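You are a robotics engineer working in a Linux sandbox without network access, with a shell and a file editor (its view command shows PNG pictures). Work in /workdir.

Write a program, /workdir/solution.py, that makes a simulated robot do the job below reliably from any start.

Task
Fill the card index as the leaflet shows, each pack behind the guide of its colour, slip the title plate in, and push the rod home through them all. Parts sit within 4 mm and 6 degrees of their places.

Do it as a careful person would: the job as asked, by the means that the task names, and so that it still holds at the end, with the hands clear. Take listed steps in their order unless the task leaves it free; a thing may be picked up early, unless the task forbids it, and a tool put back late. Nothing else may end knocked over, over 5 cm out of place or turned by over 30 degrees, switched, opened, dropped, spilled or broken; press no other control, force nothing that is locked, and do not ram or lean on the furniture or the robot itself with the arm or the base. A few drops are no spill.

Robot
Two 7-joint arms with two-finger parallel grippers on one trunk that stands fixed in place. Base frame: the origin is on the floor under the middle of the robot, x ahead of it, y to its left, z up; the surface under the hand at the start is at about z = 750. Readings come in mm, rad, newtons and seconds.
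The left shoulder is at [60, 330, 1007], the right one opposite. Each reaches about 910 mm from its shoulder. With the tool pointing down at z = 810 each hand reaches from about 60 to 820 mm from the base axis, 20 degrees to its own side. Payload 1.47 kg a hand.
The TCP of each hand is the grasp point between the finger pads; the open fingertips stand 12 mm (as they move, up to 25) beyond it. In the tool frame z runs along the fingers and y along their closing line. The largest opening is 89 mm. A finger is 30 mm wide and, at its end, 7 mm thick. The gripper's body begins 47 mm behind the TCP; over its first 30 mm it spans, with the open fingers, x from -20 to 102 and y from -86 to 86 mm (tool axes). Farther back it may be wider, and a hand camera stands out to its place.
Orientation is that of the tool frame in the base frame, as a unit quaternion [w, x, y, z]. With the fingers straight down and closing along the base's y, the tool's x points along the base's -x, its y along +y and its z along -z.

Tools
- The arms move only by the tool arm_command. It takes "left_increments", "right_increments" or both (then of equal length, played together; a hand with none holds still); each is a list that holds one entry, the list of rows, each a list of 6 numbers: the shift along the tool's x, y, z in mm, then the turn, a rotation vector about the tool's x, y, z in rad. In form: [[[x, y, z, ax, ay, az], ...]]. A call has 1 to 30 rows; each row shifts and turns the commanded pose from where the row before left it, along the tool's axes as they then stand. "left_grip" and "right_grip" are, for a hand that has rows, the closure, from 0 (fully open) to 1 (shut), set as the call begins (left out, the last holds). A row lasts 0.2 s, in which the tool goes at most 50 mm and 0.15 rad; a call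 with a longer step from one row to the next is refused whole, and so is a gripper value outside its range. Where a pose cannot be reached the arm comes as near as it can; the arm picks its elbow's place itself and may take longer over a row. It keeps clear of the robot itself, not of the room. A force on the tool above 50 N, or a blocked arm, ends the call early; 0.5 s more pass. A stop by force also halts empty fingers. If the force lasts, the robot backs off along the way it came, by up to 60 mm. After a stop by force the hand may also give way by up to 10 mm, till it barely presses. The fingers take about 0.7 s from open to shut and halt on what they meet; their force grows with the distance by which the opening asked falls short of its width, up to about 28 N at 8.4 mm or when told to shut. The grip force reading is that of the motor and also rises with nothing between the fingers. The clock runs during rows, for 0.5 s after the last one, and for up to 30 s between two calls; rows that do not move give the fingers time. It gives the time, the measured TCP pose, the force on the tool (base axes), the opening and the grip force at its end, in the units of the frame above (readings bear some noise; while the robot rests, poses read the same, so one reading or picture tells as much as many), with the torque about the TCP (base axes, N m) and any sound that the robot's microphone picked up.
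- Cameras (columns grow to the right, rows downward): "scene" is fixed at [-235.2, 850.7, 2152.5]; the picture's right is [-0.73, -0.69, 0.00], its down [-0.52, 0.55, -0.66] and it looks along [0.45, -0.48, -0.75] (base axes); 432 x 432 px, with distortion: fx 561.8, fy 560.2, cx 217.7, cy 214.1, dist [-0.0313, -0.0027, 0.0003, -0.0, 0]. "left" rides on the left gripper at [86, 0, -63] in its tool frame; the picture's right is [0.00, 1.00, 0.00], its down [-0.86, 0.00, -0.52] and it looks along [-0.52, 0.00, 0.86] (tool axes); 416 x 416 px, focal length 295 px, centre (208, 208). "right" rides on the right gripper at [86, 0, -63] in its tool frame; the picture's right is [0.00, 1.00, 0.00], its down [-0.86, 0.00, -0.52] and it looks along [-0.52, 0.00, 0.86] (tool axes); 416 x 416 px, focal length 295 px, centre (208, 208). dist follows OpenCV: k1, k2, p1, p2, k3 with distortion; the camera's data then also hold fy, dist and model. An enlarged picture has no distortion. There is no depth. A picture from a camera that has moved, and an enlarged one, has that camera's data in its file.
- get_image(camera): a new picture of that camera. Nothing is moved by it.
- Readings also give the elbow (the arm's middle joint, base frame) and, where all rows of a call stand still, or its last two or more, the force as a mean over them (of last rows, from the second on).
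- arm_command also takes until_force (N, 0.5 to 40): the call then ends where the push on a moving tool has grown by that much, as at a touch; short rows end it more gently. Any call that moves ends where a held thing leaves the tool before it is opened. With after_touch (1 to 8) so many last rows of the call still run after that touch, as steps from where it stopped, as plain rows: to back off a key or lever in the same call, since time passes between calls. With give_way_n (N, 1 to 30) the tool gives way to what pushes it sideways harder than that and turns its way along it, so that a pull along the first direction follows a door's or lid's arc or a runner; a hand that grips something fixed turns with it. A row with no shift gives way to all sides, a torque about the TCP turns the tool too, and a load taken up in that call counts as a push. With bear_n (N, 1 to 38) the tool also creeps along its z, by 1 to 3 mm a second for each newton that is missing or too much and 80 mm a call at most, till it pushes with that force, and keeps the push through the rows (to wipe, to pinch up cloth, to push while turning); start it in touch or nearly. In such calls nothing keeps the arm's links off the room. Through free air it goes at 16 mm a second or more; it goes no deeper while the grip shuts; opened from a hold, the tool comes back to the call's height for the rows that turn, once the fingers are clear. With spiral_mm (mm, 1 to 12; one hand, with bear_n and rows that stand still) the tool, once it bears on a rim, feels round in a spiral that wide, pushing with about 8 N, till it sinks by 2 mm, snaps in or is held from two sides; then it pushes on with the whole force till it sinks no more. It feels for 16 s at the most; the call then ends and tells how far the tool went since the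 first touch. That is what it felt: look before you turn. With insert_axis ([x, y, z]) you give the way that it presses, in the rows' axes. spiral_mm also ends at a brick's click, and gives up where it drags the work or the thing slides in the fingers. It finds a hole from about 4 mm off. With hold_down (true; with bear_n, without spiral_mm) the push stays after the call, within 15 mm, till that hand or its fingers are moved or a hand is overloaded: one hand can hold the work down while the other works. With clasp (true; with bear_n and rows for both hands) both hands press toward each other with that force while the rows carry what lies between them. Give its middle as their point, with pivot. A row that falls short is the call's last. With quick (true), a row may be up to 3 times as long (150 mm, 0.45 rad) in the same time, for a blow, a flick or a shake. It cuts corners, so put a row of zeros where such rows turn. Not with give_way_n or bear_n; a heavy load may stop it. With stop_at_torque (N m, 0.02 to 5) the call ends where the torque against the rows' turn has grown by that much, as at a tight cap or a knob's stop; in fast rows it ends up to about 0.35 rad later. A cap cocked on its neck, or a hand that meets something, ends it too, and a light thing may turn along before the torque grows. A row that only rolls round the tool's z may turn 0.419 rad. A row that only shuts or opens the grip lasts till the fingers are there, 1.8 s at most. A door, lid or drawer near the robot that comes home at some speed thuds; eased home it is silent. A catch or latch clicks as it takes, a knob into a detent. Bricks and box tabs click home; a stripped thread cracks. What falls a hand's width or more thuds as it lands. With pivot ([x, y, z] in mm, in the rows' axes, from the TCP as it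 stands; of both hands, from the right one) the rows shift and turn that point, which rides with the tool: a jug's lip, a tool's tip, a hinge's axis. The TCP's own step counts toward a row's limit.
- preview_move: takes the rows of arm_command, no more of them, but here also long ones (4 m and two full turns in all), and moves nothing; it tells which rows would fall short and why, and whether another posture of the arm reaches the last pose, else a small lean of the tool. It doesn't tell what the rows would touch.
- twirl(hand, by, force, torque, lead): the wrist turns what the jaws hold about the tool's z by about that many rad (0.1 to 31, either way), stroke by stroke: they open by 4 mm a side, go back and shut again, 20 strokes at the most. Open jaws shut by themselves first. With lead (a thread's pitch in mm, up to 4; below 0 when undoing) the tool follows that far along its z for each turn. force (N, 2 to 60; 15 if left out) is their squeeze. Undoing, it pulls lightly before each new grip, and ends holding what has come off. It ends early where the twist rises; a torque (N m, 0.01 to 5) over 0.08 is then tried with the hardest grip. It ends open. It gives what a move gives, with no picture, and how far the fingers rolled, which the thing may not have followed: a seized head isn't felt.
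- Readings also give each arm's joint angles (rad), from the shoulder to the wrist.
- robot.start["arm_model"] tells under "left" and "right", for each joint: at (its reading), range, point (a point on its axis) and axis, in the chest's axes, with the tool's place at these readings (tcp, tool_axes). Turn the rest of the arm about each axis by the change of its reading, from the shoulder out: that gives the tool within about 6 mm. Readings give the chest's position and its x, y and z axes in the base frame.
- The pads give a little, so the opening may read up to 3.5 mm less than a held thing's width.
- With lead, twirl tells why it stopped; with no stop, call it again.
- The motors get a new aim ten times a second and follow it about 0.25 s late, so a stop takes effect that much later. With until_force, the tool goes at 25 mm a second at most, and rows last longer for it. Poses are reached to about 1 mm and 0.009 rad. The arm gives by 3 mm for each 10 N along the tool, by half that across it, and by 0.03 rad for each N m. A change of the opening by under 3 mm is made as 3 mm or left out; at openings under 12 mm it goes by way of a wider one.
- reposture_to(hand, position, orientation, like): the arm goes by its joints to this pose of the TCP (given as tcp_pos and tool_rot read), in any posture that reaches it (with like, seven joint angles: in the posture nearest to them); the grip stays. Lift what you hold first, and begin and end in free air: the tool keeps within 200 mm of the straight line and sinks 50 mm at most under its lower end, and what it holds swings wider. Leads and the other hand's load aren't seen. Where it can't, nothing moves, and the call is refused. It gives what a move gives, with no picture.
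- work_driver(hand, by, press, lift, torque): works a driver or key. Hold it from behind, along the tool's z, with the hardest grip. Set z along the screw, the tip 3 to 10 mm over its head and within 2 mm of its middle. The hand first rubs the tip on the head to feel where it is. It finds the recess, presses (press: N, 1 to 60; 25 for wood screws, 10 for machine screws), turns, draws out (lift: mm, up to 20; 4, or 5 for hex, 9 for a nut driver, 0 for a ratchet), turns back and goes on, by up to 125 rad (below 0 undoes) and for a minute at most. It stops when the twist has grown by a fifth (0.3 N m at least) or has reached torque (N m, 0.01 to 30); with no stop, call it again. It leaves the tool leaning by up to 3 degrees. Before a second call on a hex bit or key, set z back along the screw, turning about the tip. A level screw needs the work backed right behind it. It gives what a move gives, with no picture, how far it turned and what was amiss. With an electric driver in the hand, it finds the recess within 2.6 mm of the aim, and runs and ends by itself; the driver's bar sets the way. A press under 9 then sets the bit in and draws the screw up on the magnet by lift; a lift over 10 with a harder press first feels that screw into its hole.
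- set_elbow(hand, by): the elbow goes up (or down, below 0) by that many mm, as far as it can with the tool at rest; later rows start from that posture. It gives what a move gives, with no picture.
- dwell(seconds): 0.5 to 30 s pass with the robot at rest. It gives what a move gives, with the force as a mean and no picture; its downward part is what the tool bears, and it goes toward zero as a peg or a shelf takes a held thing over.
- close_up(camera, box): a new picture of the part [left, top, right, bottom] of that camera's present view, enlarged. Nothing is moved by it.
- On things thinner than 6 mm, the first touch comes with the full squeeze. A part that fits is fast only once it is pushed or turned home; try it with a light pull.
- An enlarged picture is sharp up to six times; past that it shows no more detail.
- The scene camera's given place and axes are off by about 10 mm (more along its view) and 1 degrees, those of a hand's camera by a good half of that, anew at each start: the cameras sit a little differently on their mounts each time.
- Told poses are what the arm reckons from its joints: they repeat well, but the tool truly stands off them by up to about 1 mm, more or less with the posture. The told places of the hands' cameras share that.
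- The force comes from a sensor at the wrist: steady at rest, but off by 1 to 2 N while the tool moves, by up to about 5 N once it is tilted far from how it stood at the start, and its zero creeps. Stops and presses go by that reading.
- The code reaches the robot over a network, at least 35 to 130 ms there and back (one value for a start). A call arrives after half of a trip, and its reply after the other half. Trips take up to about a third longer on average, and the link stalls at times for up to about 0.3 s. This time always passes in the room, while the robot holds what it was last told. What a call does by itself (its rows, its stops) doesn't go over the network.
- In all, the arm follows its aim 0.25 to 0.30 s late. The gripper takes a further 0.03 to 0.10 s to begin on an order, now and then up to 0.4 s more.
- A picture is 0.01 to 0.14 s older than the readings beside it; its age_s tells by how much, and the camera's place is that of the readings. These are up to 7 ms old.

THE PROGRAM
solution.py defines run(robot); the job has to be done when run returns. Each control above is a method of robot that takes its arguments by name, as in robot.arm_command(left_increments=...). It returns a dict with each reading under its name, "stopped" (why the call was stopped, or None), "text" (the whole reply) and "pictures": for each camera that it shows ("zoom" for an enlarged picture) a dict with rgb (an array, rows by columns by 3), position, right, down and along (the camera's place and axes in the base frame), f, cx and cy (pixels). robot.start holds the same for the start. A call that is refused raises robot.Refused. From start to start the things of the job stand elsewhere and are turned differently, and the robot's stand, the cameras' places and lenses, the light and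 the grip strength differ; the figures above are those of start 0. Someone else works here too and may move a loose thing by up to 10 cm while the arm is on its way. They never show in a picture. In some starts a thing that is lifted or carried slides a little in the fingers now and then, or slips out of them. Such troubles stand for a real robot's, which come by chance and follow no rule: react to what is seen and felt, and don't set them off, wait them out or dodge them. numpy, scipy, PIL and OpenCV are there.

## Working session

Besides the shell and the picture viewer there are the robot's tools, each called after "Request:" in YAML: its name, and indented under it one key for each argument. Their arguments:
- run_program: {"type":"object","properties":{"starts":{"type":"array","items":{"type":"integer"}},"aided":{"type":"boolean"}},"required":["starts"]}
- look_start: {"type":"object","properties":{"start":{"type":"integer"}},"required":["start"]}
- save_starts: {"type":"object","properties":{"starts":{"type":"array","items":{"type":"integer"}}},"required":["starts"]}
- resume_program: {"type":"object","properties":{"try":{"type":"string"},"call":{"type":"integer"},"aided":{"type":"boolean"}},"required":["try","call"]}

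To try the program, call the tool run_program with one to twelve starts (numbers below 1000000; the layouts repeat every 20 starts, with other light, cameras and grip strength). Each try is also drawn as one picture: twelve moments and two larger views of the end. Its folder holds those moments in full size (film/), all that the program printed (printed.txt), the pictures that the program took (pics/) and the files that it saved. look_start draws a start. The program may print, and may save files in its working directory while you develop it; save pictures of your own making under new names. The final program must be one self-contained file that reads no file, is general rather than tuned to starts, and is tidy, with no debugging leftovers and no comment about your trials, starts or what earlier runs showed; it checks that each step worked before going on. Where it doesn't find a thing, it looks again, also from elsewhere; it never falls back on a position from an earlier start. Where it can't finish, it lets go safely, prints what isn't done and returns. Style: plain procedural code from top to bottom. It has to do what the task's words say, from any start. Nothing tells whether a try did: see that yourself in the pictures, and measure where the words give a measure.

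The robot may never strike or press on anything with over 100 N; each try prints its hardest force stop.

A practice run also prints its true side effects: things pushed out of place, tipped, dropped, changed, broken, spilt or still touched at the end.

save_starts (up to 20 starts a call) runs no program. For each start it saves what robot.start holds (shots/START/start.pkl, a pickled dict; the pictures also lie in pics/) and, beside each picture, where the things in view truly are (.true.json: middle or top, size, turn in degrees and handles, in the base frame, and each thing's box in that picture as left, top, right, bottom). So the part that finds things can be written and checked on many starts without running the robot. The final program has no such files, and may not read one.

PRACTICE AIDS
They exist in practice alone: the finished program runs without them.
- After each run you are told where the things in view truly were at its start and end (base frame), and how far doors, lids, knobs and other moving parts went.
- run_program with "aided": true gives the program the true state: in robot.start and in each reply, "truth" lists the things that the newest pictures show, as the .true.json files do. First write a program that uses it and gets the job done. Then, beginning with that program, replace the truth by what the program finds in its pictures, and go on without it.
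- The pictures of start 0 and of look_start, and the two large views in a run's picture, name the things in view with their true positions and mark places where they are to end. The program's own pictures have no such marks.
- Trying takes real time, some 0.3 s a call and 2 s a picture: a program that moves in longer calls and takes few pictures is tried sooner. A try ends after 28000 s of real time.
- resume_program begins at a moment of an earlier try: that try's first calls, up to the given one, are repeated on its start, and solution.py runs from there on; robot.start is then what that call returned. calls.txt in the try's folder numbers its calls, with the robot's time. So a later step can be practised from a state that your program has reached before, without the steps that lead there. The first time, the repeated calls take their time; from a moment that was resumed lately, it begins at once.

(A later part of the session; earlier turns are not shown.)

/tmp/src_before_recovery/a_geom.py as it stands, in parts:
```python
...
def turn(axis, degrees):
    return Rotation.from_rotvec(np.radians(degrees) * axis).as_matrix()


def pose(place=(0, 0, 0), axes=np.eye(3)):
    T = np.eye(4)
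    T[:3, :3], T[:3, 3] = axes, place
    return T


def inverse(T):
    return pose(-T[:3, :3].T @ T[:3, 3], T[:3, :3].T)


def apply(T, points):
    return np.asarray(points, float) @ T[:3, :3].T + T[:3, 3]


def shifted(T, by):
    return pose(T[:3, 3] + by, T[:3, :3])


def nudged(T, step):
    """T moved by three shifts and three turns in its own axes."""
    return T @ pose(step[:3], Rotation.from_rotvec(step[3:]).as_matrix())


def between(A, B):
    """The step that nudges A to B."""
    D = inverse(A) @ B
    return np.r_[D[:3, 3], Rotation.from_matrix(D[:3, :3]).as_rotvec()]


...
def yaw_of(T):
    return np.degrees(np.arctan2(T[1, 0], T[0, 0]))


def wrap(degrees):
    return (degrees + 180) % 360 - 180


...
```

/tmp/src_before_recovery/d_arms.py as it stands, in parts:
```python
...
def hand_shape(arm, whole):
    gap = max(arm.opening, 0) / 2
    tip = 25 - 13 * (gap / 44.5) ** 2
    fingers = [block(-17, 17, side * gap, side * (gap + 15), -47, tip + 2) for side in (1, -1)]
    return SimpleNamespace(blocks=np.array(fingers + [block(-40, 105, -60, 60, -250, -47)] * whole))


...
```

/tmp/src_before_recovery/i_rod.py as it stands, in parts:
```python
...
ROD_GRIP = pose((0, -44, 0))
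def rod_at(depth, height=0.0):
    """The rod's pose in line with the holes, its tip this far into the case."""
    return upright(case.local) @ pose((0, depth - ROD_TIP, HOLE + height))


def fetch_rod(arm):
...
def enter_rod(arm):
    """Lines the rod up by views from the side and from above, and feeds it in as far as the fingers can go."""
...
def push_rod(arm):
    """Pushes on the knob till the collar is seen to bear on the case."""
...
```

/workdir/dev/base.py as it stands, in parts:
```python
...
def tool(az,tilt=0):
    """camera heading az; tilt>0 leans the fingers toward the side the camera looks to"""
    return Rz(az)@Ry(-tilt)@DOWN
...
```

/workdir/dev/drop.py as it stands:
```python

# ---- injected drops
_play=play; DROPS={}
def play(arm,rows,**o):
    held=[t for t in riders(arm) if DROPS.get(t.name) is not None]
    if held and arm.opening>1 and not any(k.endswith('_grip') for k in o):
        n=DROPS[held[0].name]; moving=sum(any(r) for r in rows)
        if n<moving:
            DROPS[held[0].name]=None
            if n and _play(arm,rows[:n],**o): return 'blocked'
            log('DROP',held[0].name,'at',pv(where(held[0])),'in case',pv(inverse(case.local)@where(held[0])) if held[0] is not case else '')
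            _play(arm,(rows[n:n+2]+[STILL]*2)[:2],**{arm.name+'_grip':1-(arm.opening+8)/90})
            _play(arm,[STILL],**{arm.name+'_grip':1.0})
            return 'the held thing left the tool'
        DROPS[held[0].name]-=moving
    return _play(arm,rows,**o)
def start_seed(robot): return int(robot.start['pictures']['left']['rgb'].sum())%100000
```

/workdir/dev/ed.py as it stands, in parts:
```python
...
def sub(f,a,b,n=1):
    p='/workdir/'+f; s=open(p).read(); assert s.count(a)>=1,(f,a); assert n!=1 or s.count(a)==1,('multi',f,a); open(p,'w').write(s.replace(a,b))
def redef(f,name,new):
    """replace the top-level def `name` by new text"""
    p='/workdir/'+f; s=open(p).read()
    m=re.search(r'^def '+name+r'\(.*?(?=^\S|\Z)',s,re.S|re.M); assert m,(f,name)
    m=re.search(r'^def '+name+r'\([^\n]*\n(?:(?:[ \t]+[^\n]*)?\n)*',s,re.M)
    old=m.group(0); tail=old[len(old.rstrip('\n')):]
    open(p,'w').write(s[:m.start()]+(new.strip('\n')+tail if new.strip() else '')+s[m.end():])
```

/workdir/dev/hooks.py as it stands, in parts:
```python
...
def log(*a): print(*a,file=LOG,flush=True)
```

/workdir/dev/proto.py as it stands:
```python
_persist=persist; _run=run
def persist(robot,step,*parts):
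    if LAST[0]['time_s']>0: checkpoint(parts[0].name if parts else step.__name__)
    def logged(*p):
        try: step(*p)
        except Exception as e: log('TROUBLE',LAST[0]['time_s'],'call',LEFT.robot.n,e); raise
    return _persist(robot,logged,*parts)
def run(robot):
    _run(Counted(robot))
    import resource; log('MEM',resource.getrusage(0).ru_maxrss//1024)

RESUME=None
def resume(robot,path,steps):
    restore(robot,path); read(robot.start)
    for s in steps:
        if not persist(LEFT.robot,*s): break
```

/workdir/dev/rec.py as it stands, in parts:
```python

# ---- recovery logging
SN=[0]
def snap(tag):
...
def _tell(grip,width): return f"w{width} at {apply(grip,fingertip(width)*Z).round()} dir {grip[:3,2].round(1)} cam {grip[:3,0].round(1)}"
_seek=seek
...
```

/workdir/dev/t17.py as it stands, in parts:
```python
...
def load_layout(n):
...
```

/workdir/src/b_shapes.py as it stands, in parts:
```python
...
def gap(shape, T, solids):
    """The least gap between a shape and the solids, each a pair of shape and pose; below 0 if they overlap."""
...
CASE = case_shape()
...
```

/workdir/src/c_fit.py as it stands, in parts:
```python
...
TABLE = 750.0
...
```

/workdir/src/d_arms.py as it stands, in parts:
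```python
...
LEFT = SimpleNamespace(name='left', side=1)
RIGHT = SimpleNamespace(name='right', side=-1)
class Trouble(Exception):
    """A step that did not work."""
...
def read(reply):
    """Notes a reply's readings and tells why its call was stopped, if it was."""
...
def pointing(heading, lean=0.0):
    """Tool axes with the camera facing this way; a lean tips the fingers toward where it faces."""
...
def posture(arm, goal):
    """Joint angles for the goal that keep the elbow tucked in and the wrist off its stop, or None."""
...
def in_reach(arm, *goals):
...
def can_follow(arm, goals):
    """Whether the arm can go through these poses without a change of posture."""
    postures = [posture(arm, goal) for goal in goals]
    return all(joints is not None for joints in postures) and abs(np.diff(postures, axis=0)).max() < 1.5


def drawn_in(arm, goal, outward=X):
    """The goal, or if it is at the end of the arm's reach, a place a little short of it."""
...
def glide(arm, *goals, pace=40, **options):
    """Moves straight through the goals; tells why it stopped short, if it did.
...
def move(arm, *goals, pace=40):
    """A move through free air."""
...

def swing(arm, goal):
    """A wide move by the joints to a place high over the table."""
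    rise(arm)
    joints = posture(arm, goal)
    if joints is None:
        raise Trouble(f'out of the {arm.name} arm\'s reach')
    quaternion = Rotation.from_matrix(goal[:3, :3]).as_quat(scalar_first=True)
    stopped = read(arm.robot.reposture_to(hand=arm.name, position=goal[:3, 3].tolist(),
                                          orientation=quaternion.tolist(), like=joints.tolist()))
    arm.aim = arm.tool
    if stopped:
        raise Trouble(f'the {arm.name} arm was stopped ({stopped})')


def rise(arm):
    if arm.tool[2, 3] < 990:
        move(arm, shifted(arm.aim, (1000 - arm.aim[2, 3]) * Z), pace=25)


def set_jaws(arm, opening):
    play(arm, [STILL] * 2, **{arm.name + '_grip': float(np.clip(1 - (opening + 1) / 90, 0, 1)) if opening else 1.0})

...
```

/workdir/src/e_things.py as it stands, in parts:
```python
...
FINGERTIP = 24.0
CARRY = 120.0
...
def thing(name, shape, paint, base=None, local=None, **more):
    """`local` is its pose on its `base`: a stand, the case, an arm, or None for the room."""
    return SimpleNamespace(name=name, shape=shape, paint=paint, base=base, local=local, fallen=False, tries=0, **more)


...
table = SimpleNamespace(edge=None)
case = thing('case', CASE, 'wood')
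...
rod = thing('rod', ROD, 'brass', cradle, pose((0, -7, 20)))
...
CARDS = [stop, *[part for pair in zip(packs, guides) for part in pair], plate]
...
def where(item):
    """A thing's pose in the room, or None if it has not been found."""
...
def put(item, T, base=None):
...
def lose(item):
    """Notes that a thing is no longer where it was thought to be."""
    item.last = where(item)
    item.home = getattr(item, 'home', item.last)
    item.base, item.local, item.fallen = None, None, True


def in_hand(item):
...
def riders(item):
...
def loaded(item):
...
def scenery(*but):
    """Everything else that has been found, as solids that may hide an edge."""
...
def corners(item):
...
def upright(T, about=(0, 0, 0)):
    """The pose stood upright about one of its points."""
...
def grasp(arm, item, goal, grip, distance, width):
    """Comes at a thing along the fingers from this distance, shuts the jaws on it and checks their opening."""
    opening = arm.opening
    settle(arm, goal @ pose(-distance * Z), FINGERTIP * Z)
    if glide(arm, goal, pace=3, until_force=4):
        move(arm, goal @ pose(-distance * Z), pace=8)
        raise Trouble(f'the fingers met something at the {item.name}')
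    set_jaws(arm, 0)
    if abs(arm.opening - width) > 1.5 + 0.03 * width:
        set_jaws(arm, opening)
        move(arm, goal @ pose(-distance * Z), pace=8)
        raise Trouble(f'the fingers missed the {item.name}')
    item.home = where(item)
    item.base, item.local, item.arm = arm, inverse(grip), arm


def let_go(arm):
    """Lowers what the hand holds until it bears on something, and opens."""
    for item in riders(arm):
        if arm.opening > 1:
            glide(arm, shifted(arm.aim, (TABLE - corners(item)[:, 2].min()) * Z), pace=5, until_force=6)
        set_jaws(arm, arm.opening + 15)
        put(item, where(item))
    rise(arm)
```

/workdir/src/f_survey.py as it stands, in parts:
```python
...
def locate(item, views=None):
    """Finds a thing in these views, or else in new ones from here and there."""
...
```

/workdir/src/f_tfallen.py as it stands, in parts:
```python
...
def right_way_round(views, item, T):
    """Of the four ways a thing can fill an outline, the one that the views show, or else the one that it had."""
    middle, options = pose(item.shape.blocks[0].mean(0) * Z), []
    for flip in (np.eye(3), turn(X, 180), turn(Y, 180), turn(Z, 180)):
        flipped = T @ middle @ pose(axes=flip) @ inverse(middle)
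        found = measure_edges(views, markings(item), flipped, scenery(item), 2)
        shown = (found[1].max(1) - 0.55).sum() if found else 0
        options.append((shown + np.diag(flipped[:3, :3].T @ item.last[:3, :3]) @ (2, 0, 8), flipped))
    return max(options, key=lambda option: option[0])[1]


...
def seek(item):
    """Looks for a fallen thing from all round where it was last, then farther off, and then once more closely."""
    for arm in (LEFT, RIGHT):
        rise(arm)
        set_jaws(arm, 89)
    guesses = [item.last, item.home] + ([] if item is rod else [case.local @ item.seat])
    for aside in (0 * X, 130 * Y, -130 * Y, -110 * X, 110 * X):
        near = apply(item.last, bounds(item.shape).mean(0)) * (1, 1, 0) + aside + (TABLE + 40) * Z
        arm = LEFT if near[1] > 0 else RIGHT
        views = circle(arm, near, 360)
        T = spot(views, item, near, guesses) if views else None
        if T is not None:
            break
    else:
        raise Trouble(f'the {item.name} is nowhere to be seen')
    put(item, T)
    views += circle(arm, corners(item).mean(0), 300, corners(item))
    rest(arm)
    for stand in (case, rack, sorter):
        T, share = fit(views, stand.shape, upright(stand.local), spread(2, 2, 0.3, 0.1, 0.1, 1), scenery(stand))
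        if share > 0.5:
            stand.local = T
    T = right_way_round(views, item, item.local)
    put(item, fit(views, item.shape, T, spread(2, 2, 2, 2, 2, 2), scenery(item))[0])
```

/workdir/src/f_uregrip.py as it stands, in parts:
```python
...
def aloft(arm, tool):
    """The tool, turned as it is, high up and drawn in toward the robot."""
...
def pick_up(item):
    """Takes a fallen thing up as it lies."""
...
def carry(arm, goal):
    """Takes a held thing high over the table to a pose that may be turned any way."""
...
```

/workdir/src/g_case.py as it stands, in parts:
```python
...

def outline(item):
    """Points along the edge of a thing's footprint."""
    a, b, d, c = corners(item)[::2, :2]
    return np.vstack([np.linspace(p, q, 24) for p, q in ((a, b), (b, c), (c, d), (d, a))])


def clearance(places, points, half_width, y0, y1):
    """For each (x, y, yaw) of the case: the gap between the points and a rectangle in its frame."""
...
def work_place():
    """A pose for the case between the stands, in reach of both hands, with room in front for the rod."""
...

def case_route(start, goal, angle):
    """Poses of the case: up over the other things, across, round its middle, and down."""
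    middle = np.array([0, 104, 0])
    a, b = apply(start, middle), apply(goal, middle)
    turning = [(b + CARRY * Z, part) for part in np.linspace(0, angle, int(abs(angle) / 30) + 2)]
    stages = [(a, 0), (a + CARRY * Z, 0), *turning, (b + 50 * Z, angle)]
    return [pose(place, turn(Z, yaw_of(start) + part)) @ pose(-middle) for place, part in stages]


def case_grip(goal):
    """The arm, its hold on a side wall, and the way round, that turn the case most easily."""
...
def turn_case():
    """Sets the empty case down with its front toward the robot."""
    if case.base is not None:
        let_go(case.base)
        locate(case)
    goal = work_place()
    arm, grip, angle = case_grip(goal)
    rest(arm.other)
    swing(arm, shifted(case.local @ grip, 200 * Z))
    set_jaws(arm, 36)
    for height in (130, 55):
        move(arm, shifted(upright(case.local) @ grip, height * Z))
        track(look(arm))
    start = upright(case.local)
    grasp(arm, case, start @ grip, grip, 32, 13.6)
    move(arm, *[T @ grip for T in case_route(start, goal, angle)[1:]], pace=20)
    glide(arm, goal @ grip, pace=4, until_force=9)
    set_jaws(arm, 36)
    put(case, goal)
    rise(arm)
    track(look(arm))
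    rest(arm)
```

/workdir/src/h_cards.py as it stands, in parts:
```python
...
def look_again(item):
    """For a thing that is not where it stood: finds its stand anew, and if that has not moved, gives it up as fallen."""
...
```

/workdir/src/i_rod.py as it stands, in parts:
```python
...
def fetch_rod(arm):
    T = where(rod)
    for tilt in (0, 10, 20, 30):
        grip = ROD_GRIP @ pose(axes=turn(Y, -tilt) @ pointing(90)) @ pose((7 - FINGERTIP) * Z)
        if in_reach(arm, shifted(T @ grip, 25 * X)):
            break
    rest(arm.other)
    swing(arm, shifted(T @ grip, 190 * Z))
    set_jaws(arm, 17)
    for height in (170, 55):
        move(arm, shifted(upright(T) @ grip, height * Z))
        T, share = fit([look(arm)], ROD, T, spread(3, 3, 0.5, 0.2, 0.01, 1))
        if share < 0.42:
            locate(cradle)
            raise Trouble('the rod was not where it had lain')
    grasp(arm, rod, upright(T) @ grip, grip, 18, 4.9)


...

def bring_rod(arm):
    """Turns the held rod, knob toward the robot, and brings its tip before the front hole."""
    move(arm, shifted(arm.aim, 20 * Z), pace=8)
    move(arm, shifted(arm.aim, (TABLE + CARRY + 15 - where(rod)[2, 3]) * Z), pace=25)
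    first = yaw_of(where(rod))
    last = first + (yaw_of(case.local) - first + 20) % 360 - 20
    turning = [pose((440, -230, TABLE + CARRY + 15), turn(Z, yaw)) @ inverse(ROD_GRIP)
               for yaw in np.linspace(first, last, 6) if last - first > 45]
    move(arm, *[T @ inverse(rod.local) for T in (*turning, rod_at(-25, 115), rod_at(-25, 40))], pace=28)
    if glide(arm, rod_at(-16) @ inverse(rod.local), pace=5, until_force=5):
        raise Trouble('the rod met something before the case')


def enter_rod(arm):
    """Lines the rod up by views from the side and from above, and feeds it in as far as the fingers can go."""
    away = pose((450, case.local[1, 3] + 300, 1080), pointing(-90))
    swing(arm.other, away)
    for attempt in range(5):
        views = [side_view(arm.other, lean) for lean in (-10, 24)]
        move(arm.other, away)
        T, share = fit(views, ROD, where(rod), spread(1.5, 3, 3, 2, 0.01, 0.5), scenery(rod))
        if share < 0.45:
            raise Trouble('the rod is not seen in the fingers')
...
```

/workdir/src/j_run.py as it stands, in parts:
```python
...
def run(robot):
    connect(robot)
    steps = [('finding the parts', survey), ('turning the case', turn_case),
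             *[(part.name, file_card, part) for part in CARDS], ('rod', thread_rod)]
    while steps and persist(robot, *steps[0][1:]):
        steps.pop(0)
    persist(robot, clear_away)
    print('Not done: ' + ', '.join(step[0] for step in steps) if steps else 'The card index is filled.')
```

View /workdir/v/a.png

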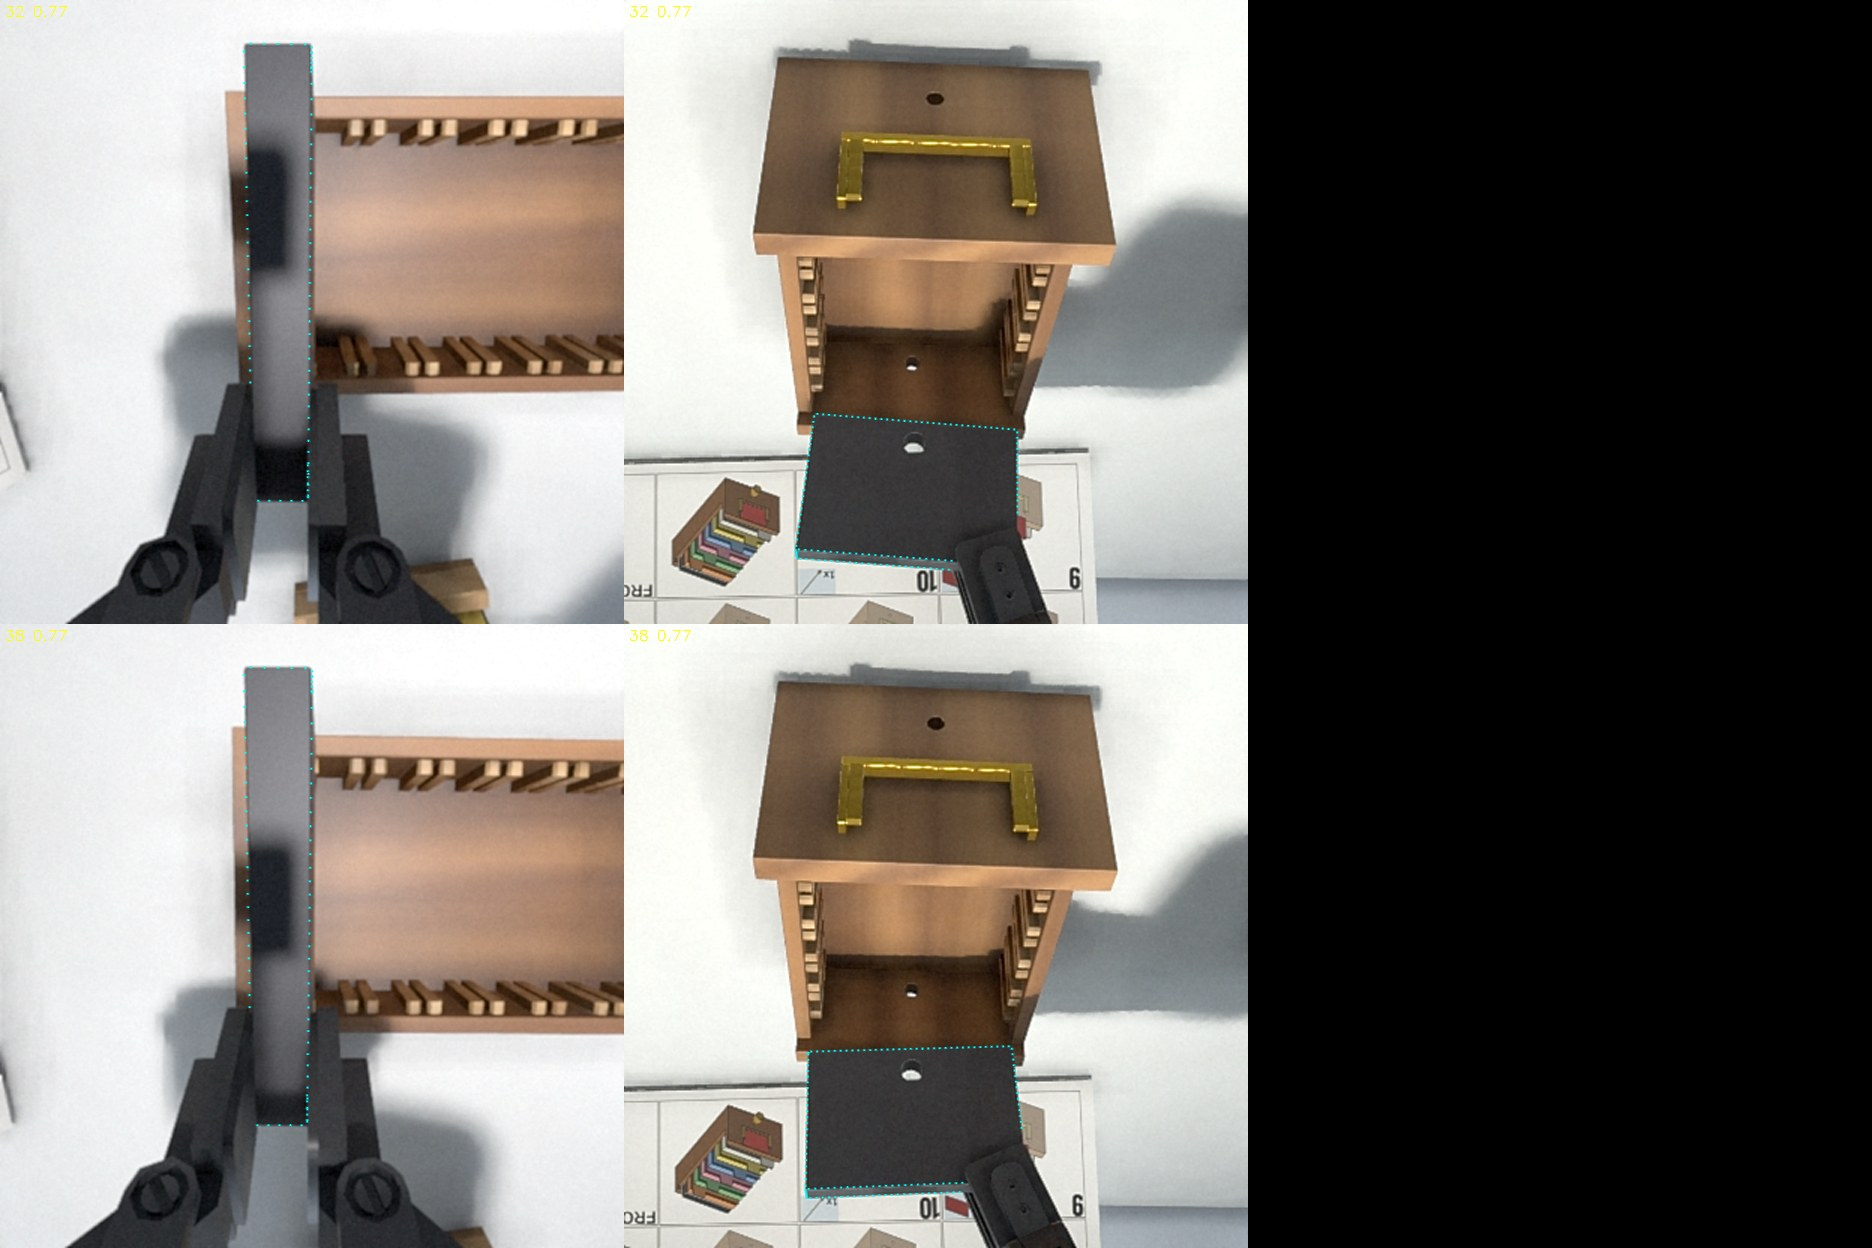

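```bash
cd /workdir && python3 - <<'E'
exec(open('dev/ed.py').read())
sub('src/e_things.py',"    item.home = where(item)\n","")
sub('src/e_things.py',"    item.home = getattr(item, 'home', item.last)\n","")
sub('src/e_things.py',"    item.base, item.local, item.arm = arm, inverse(grip), arm\n","    item.base, item.local, item.arm = arm, inverse(grip), arm\n    item.haunts.append(goal @ item.local)\n")
sub('src/e_things.py',"fallen=False, tries=0, **more)","fallen=False, tries=0, haunts=[],\n                           **more)")
sub('src/f_tfallen.py',"[item.last, item.home] + (","[item.last, *item.haunts[-1:]] + (")
sub('src/f_tfallen.py',"@ (2, 0, 8)","@ (2, 2, 8)")
redef('src/d_arms.py','swing','''
def swing(arm, goal):
    """A wide move by the joints to a place high over the table; if there is no way, half of it is made straight."""
    rise(arm)
    joints = posture(arm, goal)
    if joints is None:
        raise Trouble(f'out of the {arm.name} arm\\'s reach')
    quaternion = Rotation.from_matrix(goal[:3, :3]).as_quat(scalar_first=True)
    for _ in range(4):
        try:
            stopped = read(arm.robot.reposture_to(hand=arm.name, position=goal[:3, 3].tolist(),
                                                  orientation=quaternion.tolist(), like=joints.tolist()))
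        except arm.robot.Refused:
            glide(arm, nudged(arm.aim, between(arm.aim, goal) / 2))
            continue
        arm.aim = arm.tool
        if stopped:
            raise Trouble(f'the {arm.name} arm was stopped ({stopped})')
        return
    raise Trouble(f'the {arm.name} arm finds no way')
''')
redef('src/d_arms.py','rise','''
def rise(arm):
    if arm.tool[2, 3] < 990:
        high = shifted(arm.aim, (1000 - arm.aim[2, 3]) * Z)
        if glide(arm, high, pace=25) and arm.tool[2, 3] < 990:
            move(arm, drawn_in(arm, high), pace=25)
''')
redef('src/e_things.py','let_go','''
def let_go(arm):
    """Sets what the hand holds down on a free part of the table, and opens."""
    for item in riders(arm):
        if arm.opening > 1:
            low = corners(item).mean(0) * (1, 1, 0) + corners(item)[:, 2].min() * Z
            ways = [(table.edge + x, y, TABLE) - low for x, y in product(range(130, 300, 40), range(-400, 401, 50))]
            ways.sort(key=lambda way: np.linalg.norm(way) / 10 - min(gap(item.shape, shifted(where(item), way),
                                                                         scenery(item)), 40))
            way = next((way for way in ways if in_reach(arm, shifted(arm.aim, way + CARRY * Z))), -low[2] * Z + TABLE * Z)
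            glide(arm, shifted(arm.aim, max(way[2] + CARRY, 0) * Z), shifted(arm.aim, way + CARRY * Z),
                  shifted(arm.aim, way), pace=5, until_force=8)
        set_jaws(arm, min(arm.opening + 15, 89))
        put(item, where(item))
    rise(arm)
''')
R='src/i_rod.py'
sub(R,'''            locate(cradle)
            raise Trouble('the rod was not where it had lain')''','''            look_again(rod)''')
redef(R,'bring_rod','''
def bring_rod(arm):
    """Turns the held rod, knob toward the robot, and brings its tip before the front hole."""
    down = rod.local[2, :3]
    rod.local = rod.local @ pose(axes=turn(Y, np.degrees(np.arctan2(-down[0], -down[2]))))
    move(arm, shifted(arm.aim, 20 * Z), pace=8)
    move(arm, shifted(arm.aim, max(TABLE + CARRY + 15 - corners(rod)[:, 2].min() - 6, 0) * Z), pace=25)
    first = yaw_of(where(rod))
    short = wrap(yaw_of(case.local) - first)
    for angle in (short, short - 360 * np.sign(short)):
        turning = [pose((440, -230, TABLE + CARRY + 15), turn(Z, first + part)) @ inverse(ROD_GRIP)
                   for part in np.linspace(0, angle, 6) if abs(angle) > 45]
        route = [T @ inverse(rod.local) for T in (*turning, rod_at(-25, 115), rod_at(-25, 40))]
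        if can_follow(arm, [arm.aim, *route]):
            break
    else:
        carry(arm, aloft(arm, route[-1]))
        route = route[-2:]
    move(arm, *route, pace=28)
    if glide(arm, rod_at(-16) @ inverse(rod.local), pace=5, until_force=5):
        raise Trouble('the rod met something before the case')
''')
redef(R,'thread_rod','''
def thread_rod(rod):
    arm = RIGHT
    if in_hand(rod) and arm.opening < 1:
        lose(rod)
    if where(rod) is None:
        seek(rod)
    if rod.base is not case:
        if not in_hand(rod):
            pick_up(rod) if rod.fallen else fetch_rod(arm)
        bring_rod(arm)
        enter_rod(arm)
    push_rod(arm)
''')
sub('src/j_run.py',"('rod', thread_rod)","('rod', thread_rod, rod)")
E
cat dev/t17.py
```

```text
exec(open('/workdir/dev/lib.py').read())
sys.path.insert(0,'/workdir/dev'); from dist import truths
EDGE=dict(zip(range(20),[380,380,330,280,280,280,230,380,230,230,380,380,430,430,330,330,330,430,330,330]))
def load_layout(n):
    R=SimpleNamespace(start=pickle.load(open(f'/workdir/shots/{n}/start.pkl','rb'))); connect(R)
    TR=[t for k in (n,n+1000,n+1020) for t in truths(k)]
    named=lambda s:sorted([truth_pose(t) for t in TR if t['name']==s],key=lambda T:T[1,3])
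    case.local=named('index case')[0]; stop.local=named('back stop')[0]; cradle.local=named('brass rod')[0]@pose((0,7,-20))
    rack.local=named('index pack')[0]@pose((0,90,-8)); sorter.local=named('title plate')[0]@pose((0,-96,-8)); table.edge=EDGE[n]
if __name__=='__main__':
  for n in range(20):
    load_layout(n); s=f'{n:2d} cal '
    target=(case.local@pose((0,107,40)))[:3,3]
    for arm in (RIGHT,LEFT):
        for heading in 180-30*arm.side+np.array([-105,-35,35,105]):
            s+=str(next((k for k,t in enumerate((20,32,44)) if in_reach(arm,aimed(arm,target,turn(Y,-t)@pointing(heading),310))),'-'))
        s+=' '
    try:
        goal=work_place(); s+=' goal %.0f %4.0f %4.0f'%(goal[0,3]-table.edge,goal[1,3],yaw_of(goal))
        arm,grip,angle=case_grip(goal); s+=f' {arm.name[0]} {angle:4.0f} swing {in_reach(arm,shifted(case.local@grip,200*Z))*1}'
    except Trouble as e: s+=str(e)
    case.local=goal
    T=where(stop); k=next((k for k,g in enumerate(stop.grips) if in_reach(LEFT,shifted(T@g,(10,0,50)))),None); s+=f' stop {k}'
    bad=[]
    for part in CARDS:
        arm=LEFT if where(part)[1,3]>case.local[1,3] else RIGHT
        g=part.grips[k or 0] if part is stop else part.grips[0]; part.tries=0
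        if not in_reach(arm,shifted(where(part)@g,(10,0,50)),drawn_in(arm,shifted(where(part)@g,(0,0,140)))): bad.append(part.name+' fetch')
        if not in_reach(arm,case.local@part.seat@g,shifted(case.local@part.seat@g,120*Z)): bad.append(part.name+' seat')
        if not in_reach(arm.other,watch_pose(arm.other,part)): bad.append(part.name[:8]+' watch')
    T=where(rod); t=next((t for t in (0,10,20,30) if in_reach(RIGHT,shifted(T@ROD_GRIP@pose(axes=turn(Y,-t)@pointing(90))@pose((7-FINGERTIP)*Z),25*X))),None)
    g=ROD_GRIP@pose(axes=turn(Y,-t)@pointing(90))@pose((7-FINGERTIP)*Z)
    s+=f' rod {t} {in_reach(RIGHT,shifted(T@g,190*Z))*1}{in_reach(RIGHT,rod_at(-25)@g,rod_at(128)@g)*1}'
    print(s,bad)
```

```bash
cd /workdir && cat > /tmp/v5.py <<'E'
exec(open('/workdir/dev/t17.py').read().rsplit("if __name__",1)[0])
def route2(start,goal,angle,pivot):
    middle=np.array([0,104,0]); a,b=apply(start,middle),apply(goal,middle); y0=yaw_of(start)
    st=[(p,0) for p in np.linspace(a,pivot,4)]+[(pivot,t) for t in np.linspace(0,angle,int(abs(angle)/10)+2)]+[(p,angle) for p in np.linspace(pivot,b,4)]
    Ts=[pose(p,turn(Z,y0+t))@pose(-middle) for p,t in st]
    return np.array([(*T[:2,3],yaw_of(T)) for T in Ts])
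for n in range(20):
    load_layout(n); goal=work_place(); arm,grip,angle=case_grip(goal); start=case.local
    pts=np.vstack([outline(t) for t in (rack,sorter,stop,rod,cradle)]); b=apply(goal,(0,104,0))
    now=clearance(route2(start,goal,angle,b),pts,62,-6,214).min()
    o=[(clearance(route2(start,goal,angle,np.array([table.edge+x,b[1]+y,TABLE])),pts,62,-6,214).min(),x,y) for x in range(130,241,10) for y in range(-80,81,10)]
    s=f'{n} {angle:4.0f} now {now:4.0f} best {np.round(max(o))} start {clearance(np.array([(*start[:2,3],yaw_of(start))]),pts,62,-6,214)[0]:.0f} at {apply(start,(0,104,0))[0]-table.edge:.0f}'
    # rod route
    case.local=goal; T=where(rod); t=next((t for t in (0,10,20,30) if in_reach(RIGHT,shifted(T@ROD_GRIP@pose(axes=turn(Y,-t)@pointing(90))@pose((7-FINGERTIP)*Z),25*X))),None)
    aim=shifted(T@ROD_GRIP@pose(axes=turn(Y,-t)@pointing(90))@pose((7-FINGERTIP)*Z),115*Z); g=ROD_GRIP@pose(axes=pointing(90))@pose((7-FINGERTIP)*Z)
    first=yaw_of(T); short=wrap(yaw_of(goal)-first); r=[]
    for ang in (short,short-360*np.sign(short)):
        turning=[pose((440,-230,TABLE+CARRY+15),turn(Z,first+p))@inverse(ROD_GRIP) for p in np.linspace(0,ang,6) if abs(ang)>45]
        r.append((round(ang),bool(can_follow(RIGHT,[aim]+[S@g for S in (*turning,rod_at(-25,115),rod_at(-25,40))]))))
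    print(s,'rod',t,r)
E
python3 /tmp/v5.py
```

```text
0  166 now    8 best [ 39. 240.  20.] start 53 at 230 rod 0 [(-69, False), (291, True)]
1   77 now   15 best [ 54. 220. -40.] start 63 at 265 rod 0 [(-108, False), (252, True)]
2  153 now  -10 best [ 31. 240.  40.] start 37 at 238 rod 10 [(-93, False), (267, True)]
3 -167 now  -13 best [ -1. 230. -10.] start 30 at 192 rod 0 [(-78, False), (282, True)]
4  168 now   17 best [ 46. 240. -30.] start 46 at 142 rod 0 [(-76, False), (284, True)]
5  108 now  -11 best [ -1. 240.  10.] start 54 at 287 rod 0 [(-95, False), (265, True)]
6  146 now   27 best [ 27. 240.  30.] start 27 at 211 rod 0 [(-74, False), (286, True)]
7  163 now   -7 best [ 48. 240.  80.] start 49 at 245 rod 0 [(-98, False), (262, True)]
8 -146 now   13 best [ 49. 240.  80.] start 86 at 268 rod 0 [(-87, False), (273, True)]
9  112 now   26 best [ 26. 240.  80.] start 26 at 276 rod 0 [(-116, False), (244, True)]
10    2 now   53 best [ 53. 240.  40.] start 53 at 214 rod 0 [(-89, False), (271, True)]
11  -66 now  -10 best [ 18. 240.  20.] start 32 at 292 rod 10 [(-98, False), (262, True)]
12   -1 now  123 best [123. 240.  10.] start 123 at 204 rod 10 [(-90, False), (270, True)]
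13  -36 now   71 best [ 83. 240.  80.] start 91 at 271 rod 20 [(-123, False), (237, False)]
14  136 now   70 best [ 80. 240.  10.] start 112 at 235 rod 0 [(-108, False), (252, True)]
15 -149 now   -6 best [ 53. 240.  60.] start 84 at 259 rod 0 [(-102, False), (258, True)]
16  -86 now   14 best [ 68. 240.  80.] start 85 at 192 rod 0 [(-106, False), (254, True)]
17 -178 now   23 best [ 60. 130.  40.] start 75 at 269 rod 10 [(-97, False), (263, True)]
18 -176 now   22 best [ 22. 240.  80.] start 22 at 246 rod 0 [(-73, False), (287, True)]
19    7 now   46 best [ 52. 240. -10.] start 99 at 184 rod 0 [(-80, False), (280, True)]
```

```bash
cd /workdir && python3 - <<'E'
exec(open('dev/ed.py').read())
sub('src/i_rod.py',"can_follow(arm, [arm.aim, *route])","can_follow(arm, [drawn_in(arm, arm.aim), *route])")
G='src/g_case.py'
redef(G,'case_route','''
def case_route(start, goal, pivot, angle, step=30):
    """Poses of the case on the table's level: to the pivot, round its middle there, and on to the goal."""
    a, b = apply(start, CASE_MIDDLE), apply(goal, CASE_MIDDLE)
    turning = [(pivot, part) for part in np.linspace(0, angle, int(abs(angle) / step) + 2)]
    stages = [(a, 0), ((a + pivot) / 2, 0), *turning, ((pivot + b) / 2, angle), (b, angle)]
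    return [pose(place, turn(Z, yaw_of(start) + part)) @ pose(-CASE_MIDDLE) for place, part in stages]


def turning_places(start, goal, angle):
    """Where and how high to turn the case: low down where there is most room, or else over the other things."""
    everything = np.vstack([outline(item) for item in (rack, sorter, stop, rod, cradle)])
    middle, options = apply(goal, CASE_MIDDLE), []
    for x, y in product(range(140, 231, 15), range(-80, 81, 16)):
        pivot = np.array([table.edge + x, middle[1] + y, TABLE])
        places = np.array([(*T[:2, 3], yaw_of(T)) for T in case_route(start, goal, pivot, angle, 10)])
        room = clearance(places, everything, 62, -6, 214).min()
        options.append((min(room, 40) - np.linalg.norm(pivot - middle) / 20, room, pivot))
    _, room, pivot = max(options, key=lambda option: option[0])
    return [(pivot, 35 if room > 20 else CARRY), (middle, CARRY)]
''')
redef(G,'case_grip','''
def plan_turn(goal):
    """The arm, its hold on a side wall, the way round, the pivot and the height that turn the case most easily."""
    start, options = upright(case.local), []
    short = wrap(yaw_of(goal) - yaw_of(start))
    for angle in (short, short - 360 * np.sign(short)):
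        for (pivot, height), arm, wall, heading, lean in product(turning_places(start, goal, angle), (LEFT, RIGHT),
                                                                 (54.5, -54.5), (90, 270), (0, -15)):
            grip = pose((wall, 103.6, 54), pointing(heading, lean))
            x, y, _ = (start @ grip)[:3, 3]
            cost = np.hypot(x - 60, y - 330 * arm.side) + x + 2 * abs(angle) + 5 * abs(lean) + 3 * height
            options.append((cost, arm, grip, angle, pivot, height))
    for _, arm, grip, angle, pivot, height in sorted(options, key=lambda option: option[0]):
        route = case_route(start, goal, pivot, angle)
        if can_follow(arm, [shifted(T @ grip, height * Z) for T in route] + [goal @ grip]):
            return arm, grip, [shifted(T, height * Z) for T in route[1:]]
    raise Trouble('the case is out of reach')
''')
sub(G,"    arm, grip, angle = case_grip(goal)\n","    arm, grip, route = plan_turn(goal)\n")
sub(G,'''    move(arm, *[T @ grip for T in case_route(start, goal, angle)[1:]], pace=20)
''','''    lifted = shifted(start, (route[0][2, 3] - TABLE) * Z)
    move(arm, *[T @ grip for T in (lifted, *route, shifted(goal, 35 * Z))], pace=20)
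''')
sub(G,"def outline(item):","CASE_MIDDLE = np.array([0, 104, 0])\n\n\ndef outline(item):")
sub('src/d_arms.py','''    postures = [posture(arm, goal) for goal in goals]
    return all(joints is not None for joints in postures) and abs(np.diff(postures, axis=0)).max() < 1.5
''','''    before = None
    for goal in goals:
        joints = posture(arm, goal)
        if joints is None or (before is not None and abs(joints - before).max() > 1.5):
            return False
        before = joints
    return True
''')
E
cat > /tmp/v6.py <<'E'
exec(open('/workdir/dev/t17.py').read().rsplit("if __name__",1)[0])
for n in range(20):
    load_layout(n); goal=work_place(); t=time.time(); arm,grip,route=plan_turn(goal)
    others=[(loaded(t),where(t)) for t in (rack,sorter,cradle,stop)]
    print(n,arm.name,'h',route[0][2,3]-TABLE,'n',len(route),'pivot',(apply(route[2],CASE_MIDDLE)-(table.edge,0,0))[:2].round(),'lean',round(np.degrees(np.arccos(-grip[2,2]))),'gap case %.0f hand %.0f'%(min(gap(CASE,T,others) for T in route),min(gap(hand_shape(36),T@grip,others) for T in route+[goal,case.local])),'%.1fs'%(time.time()-t))
E
python3 /tmp/v6.py
```

```text
0 left h 35.0 n 10 pivot [230.  16.] lean 0 gap case 28 hand 21 0.1s
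1 right h 35.0 n 7 pivot [200. -32.] lean 0 gap case 53 hand 85 0.1s
2 left h 35.0 n 10 pivot [230.  64.] lean 0 gap case 29 hand 22 0.1s
3 right h 120.0 n 10 pivot [230. -24.] lean 0 gap case 38 hand 7 0.1s
4 left h 35.0 n 10 pivot [200. -32.] lean 0 gap case 54 hand 9 0.1s
5 left h 120.0 n 8 pivot [230. -24.] lean 0 gap case 38 hand 7 0.1s
6 left h 35.0 n 9 pivot [230.   0.] lean 0 gap case 47 hand 75 0.2s
7 left h 35.0 n 10 pivot [140. 144.] lean 0 gap case 41 hand 27 0.1s
8 right h 35.0 n 9 pivot [230.  56.] lean 0 gap case 51 hand 67 0.1s
9 left h 35.0 n 8 pivot [230.  32.] lean 0 gap case 31 hand 66 0.1s
10 right h 35.0 n 5 pivot [200.   0.] lean 0 gap case 50 hand 79 0.1s
11 left h 120.0 n 7 pivot [230. 102.] lean 0 gap case 41 hand 36 0.2s
12 left h 35.0 n 5 pivot [155.  16.] lean 0 gap case 134 hand 78 0.1s
13 left h 35.0 n 6 pivot [155.  16.] lean 0 gap case 72 hand 139 0.1s
14 left h 35.0 n 9 pivot [200.   0.] lean 0 gap case 64 hand 63 0.1s
15 left h 35.0 n 9 pivot [215.  96.] lean 0 gap case 44 hand 59 0.1s
16 left h 35.0 n 7 pivot [200.  32.] lean 0 gap case 58 hand 88 0.1s
17 left h 35.0 n 10 pivot [155.  48.] lean 0 gap case 52 hand 45 0.1s
18 left h 35.0 n 10 pivot [200.   0.] lean 0 gap case 51 hand 33 0.1s
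19 right h 35.0 n 5 pivot [200.   0.] lean 0 gap case 47 hand 63 0.1s
```

```bash
cd /workdir && python3 - <<'E'
exec(open('dev/ed.py').read())
G='src/g_case.py'
sub(G,'''            cost = np.hypot(x - 60, y - 330 * arm.side) + x + 2 * abs(angle) + 5 * abs(lean) + 3 * height
            options.append((cost, arm, grip, angle, pivot, height))''','''            room = min(gap(hand_shape(36), T @ grip, scenery(case)) for T in (start, goal))
            effort = np.hypot(x - 60, y - 330 * arm.side) + x + 2 * abs(angle) + 5 * abs(lean) + 3 * height
            options.append((effort - 20 * min(room, 20), arm, grip, angle, pivot, height))''')
E
python3 /tmp/v6.py | awk '{printf "%s %s h%s lean%s gap %s/%s %s | ", $1,$2,$4,$(NF-6),$(NF-3),$(NF-1),$NF}'
cat > dev/drop2.py <<'E'
_run2=run
def run(robot):
    rnd=np.random.default_rng(start_seed(robot))
    for k in rnd.choice(range(2,13,2),2,replace=False): DROPS[CARDS[k].name]=rnd.integers(11,19)
    DROPS['title plate']=rnd.integers(10,24); DROPS['rod']=rnd.integers(5,50); DROPS['case']=rnd.integers(5,25)
    log('DROPS',DROPS); _run2(robot)
E
dev/mk.sh dev/trace.py dev/proto.py dev/drop.py dev/rec.py dev/drop2.py
```

```text
0 left h35.0 lean0 gap 28/21 0.3s | 1 right h35.0 lean0 gap 53/85 0.3s | 2 left h35.0 lean0 gap 29/22 0.3s | 3 left h120.0 lean0 gap 38/11 0.4s | 4 right h35.0 lean0 gap 54/34 0.3s | 5 left h120.0 lean0 gap 38/21 0.3s | 6 left h35.0 lean0 gap 47/75 0.3s | 7 left h35.0 lean0 gap 41/27 0.4s | 8 right h35.0 lean0 gap 51/67 0.4s | 9 left h35.0 lean0 gap 31/66 0.4s | 10 right h35.0 lean0 gap 50/79 0.3s | 11 left h120.0 lean0 gap 41/36 0.4s | 12 left h35.0 lean0 gap 134/78 0.3s | 13 left h35.0 lean0 gap 72/139 0.3s | 14 left h35.0 lean0 gap 64/63 0.3s | 15 left h35.0 lean0 gap 44/59 0.3s | 16 left h35.0 lean0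 gap 58/88 0.3s | 17 left h35.0 lean0 gap 52/45 0.3s | 18 left h35.0 lean0 gap 51/33 0.3s | 19 right h35.0 lean0 gap 47/63 0.3s | 1756 solution.py
```

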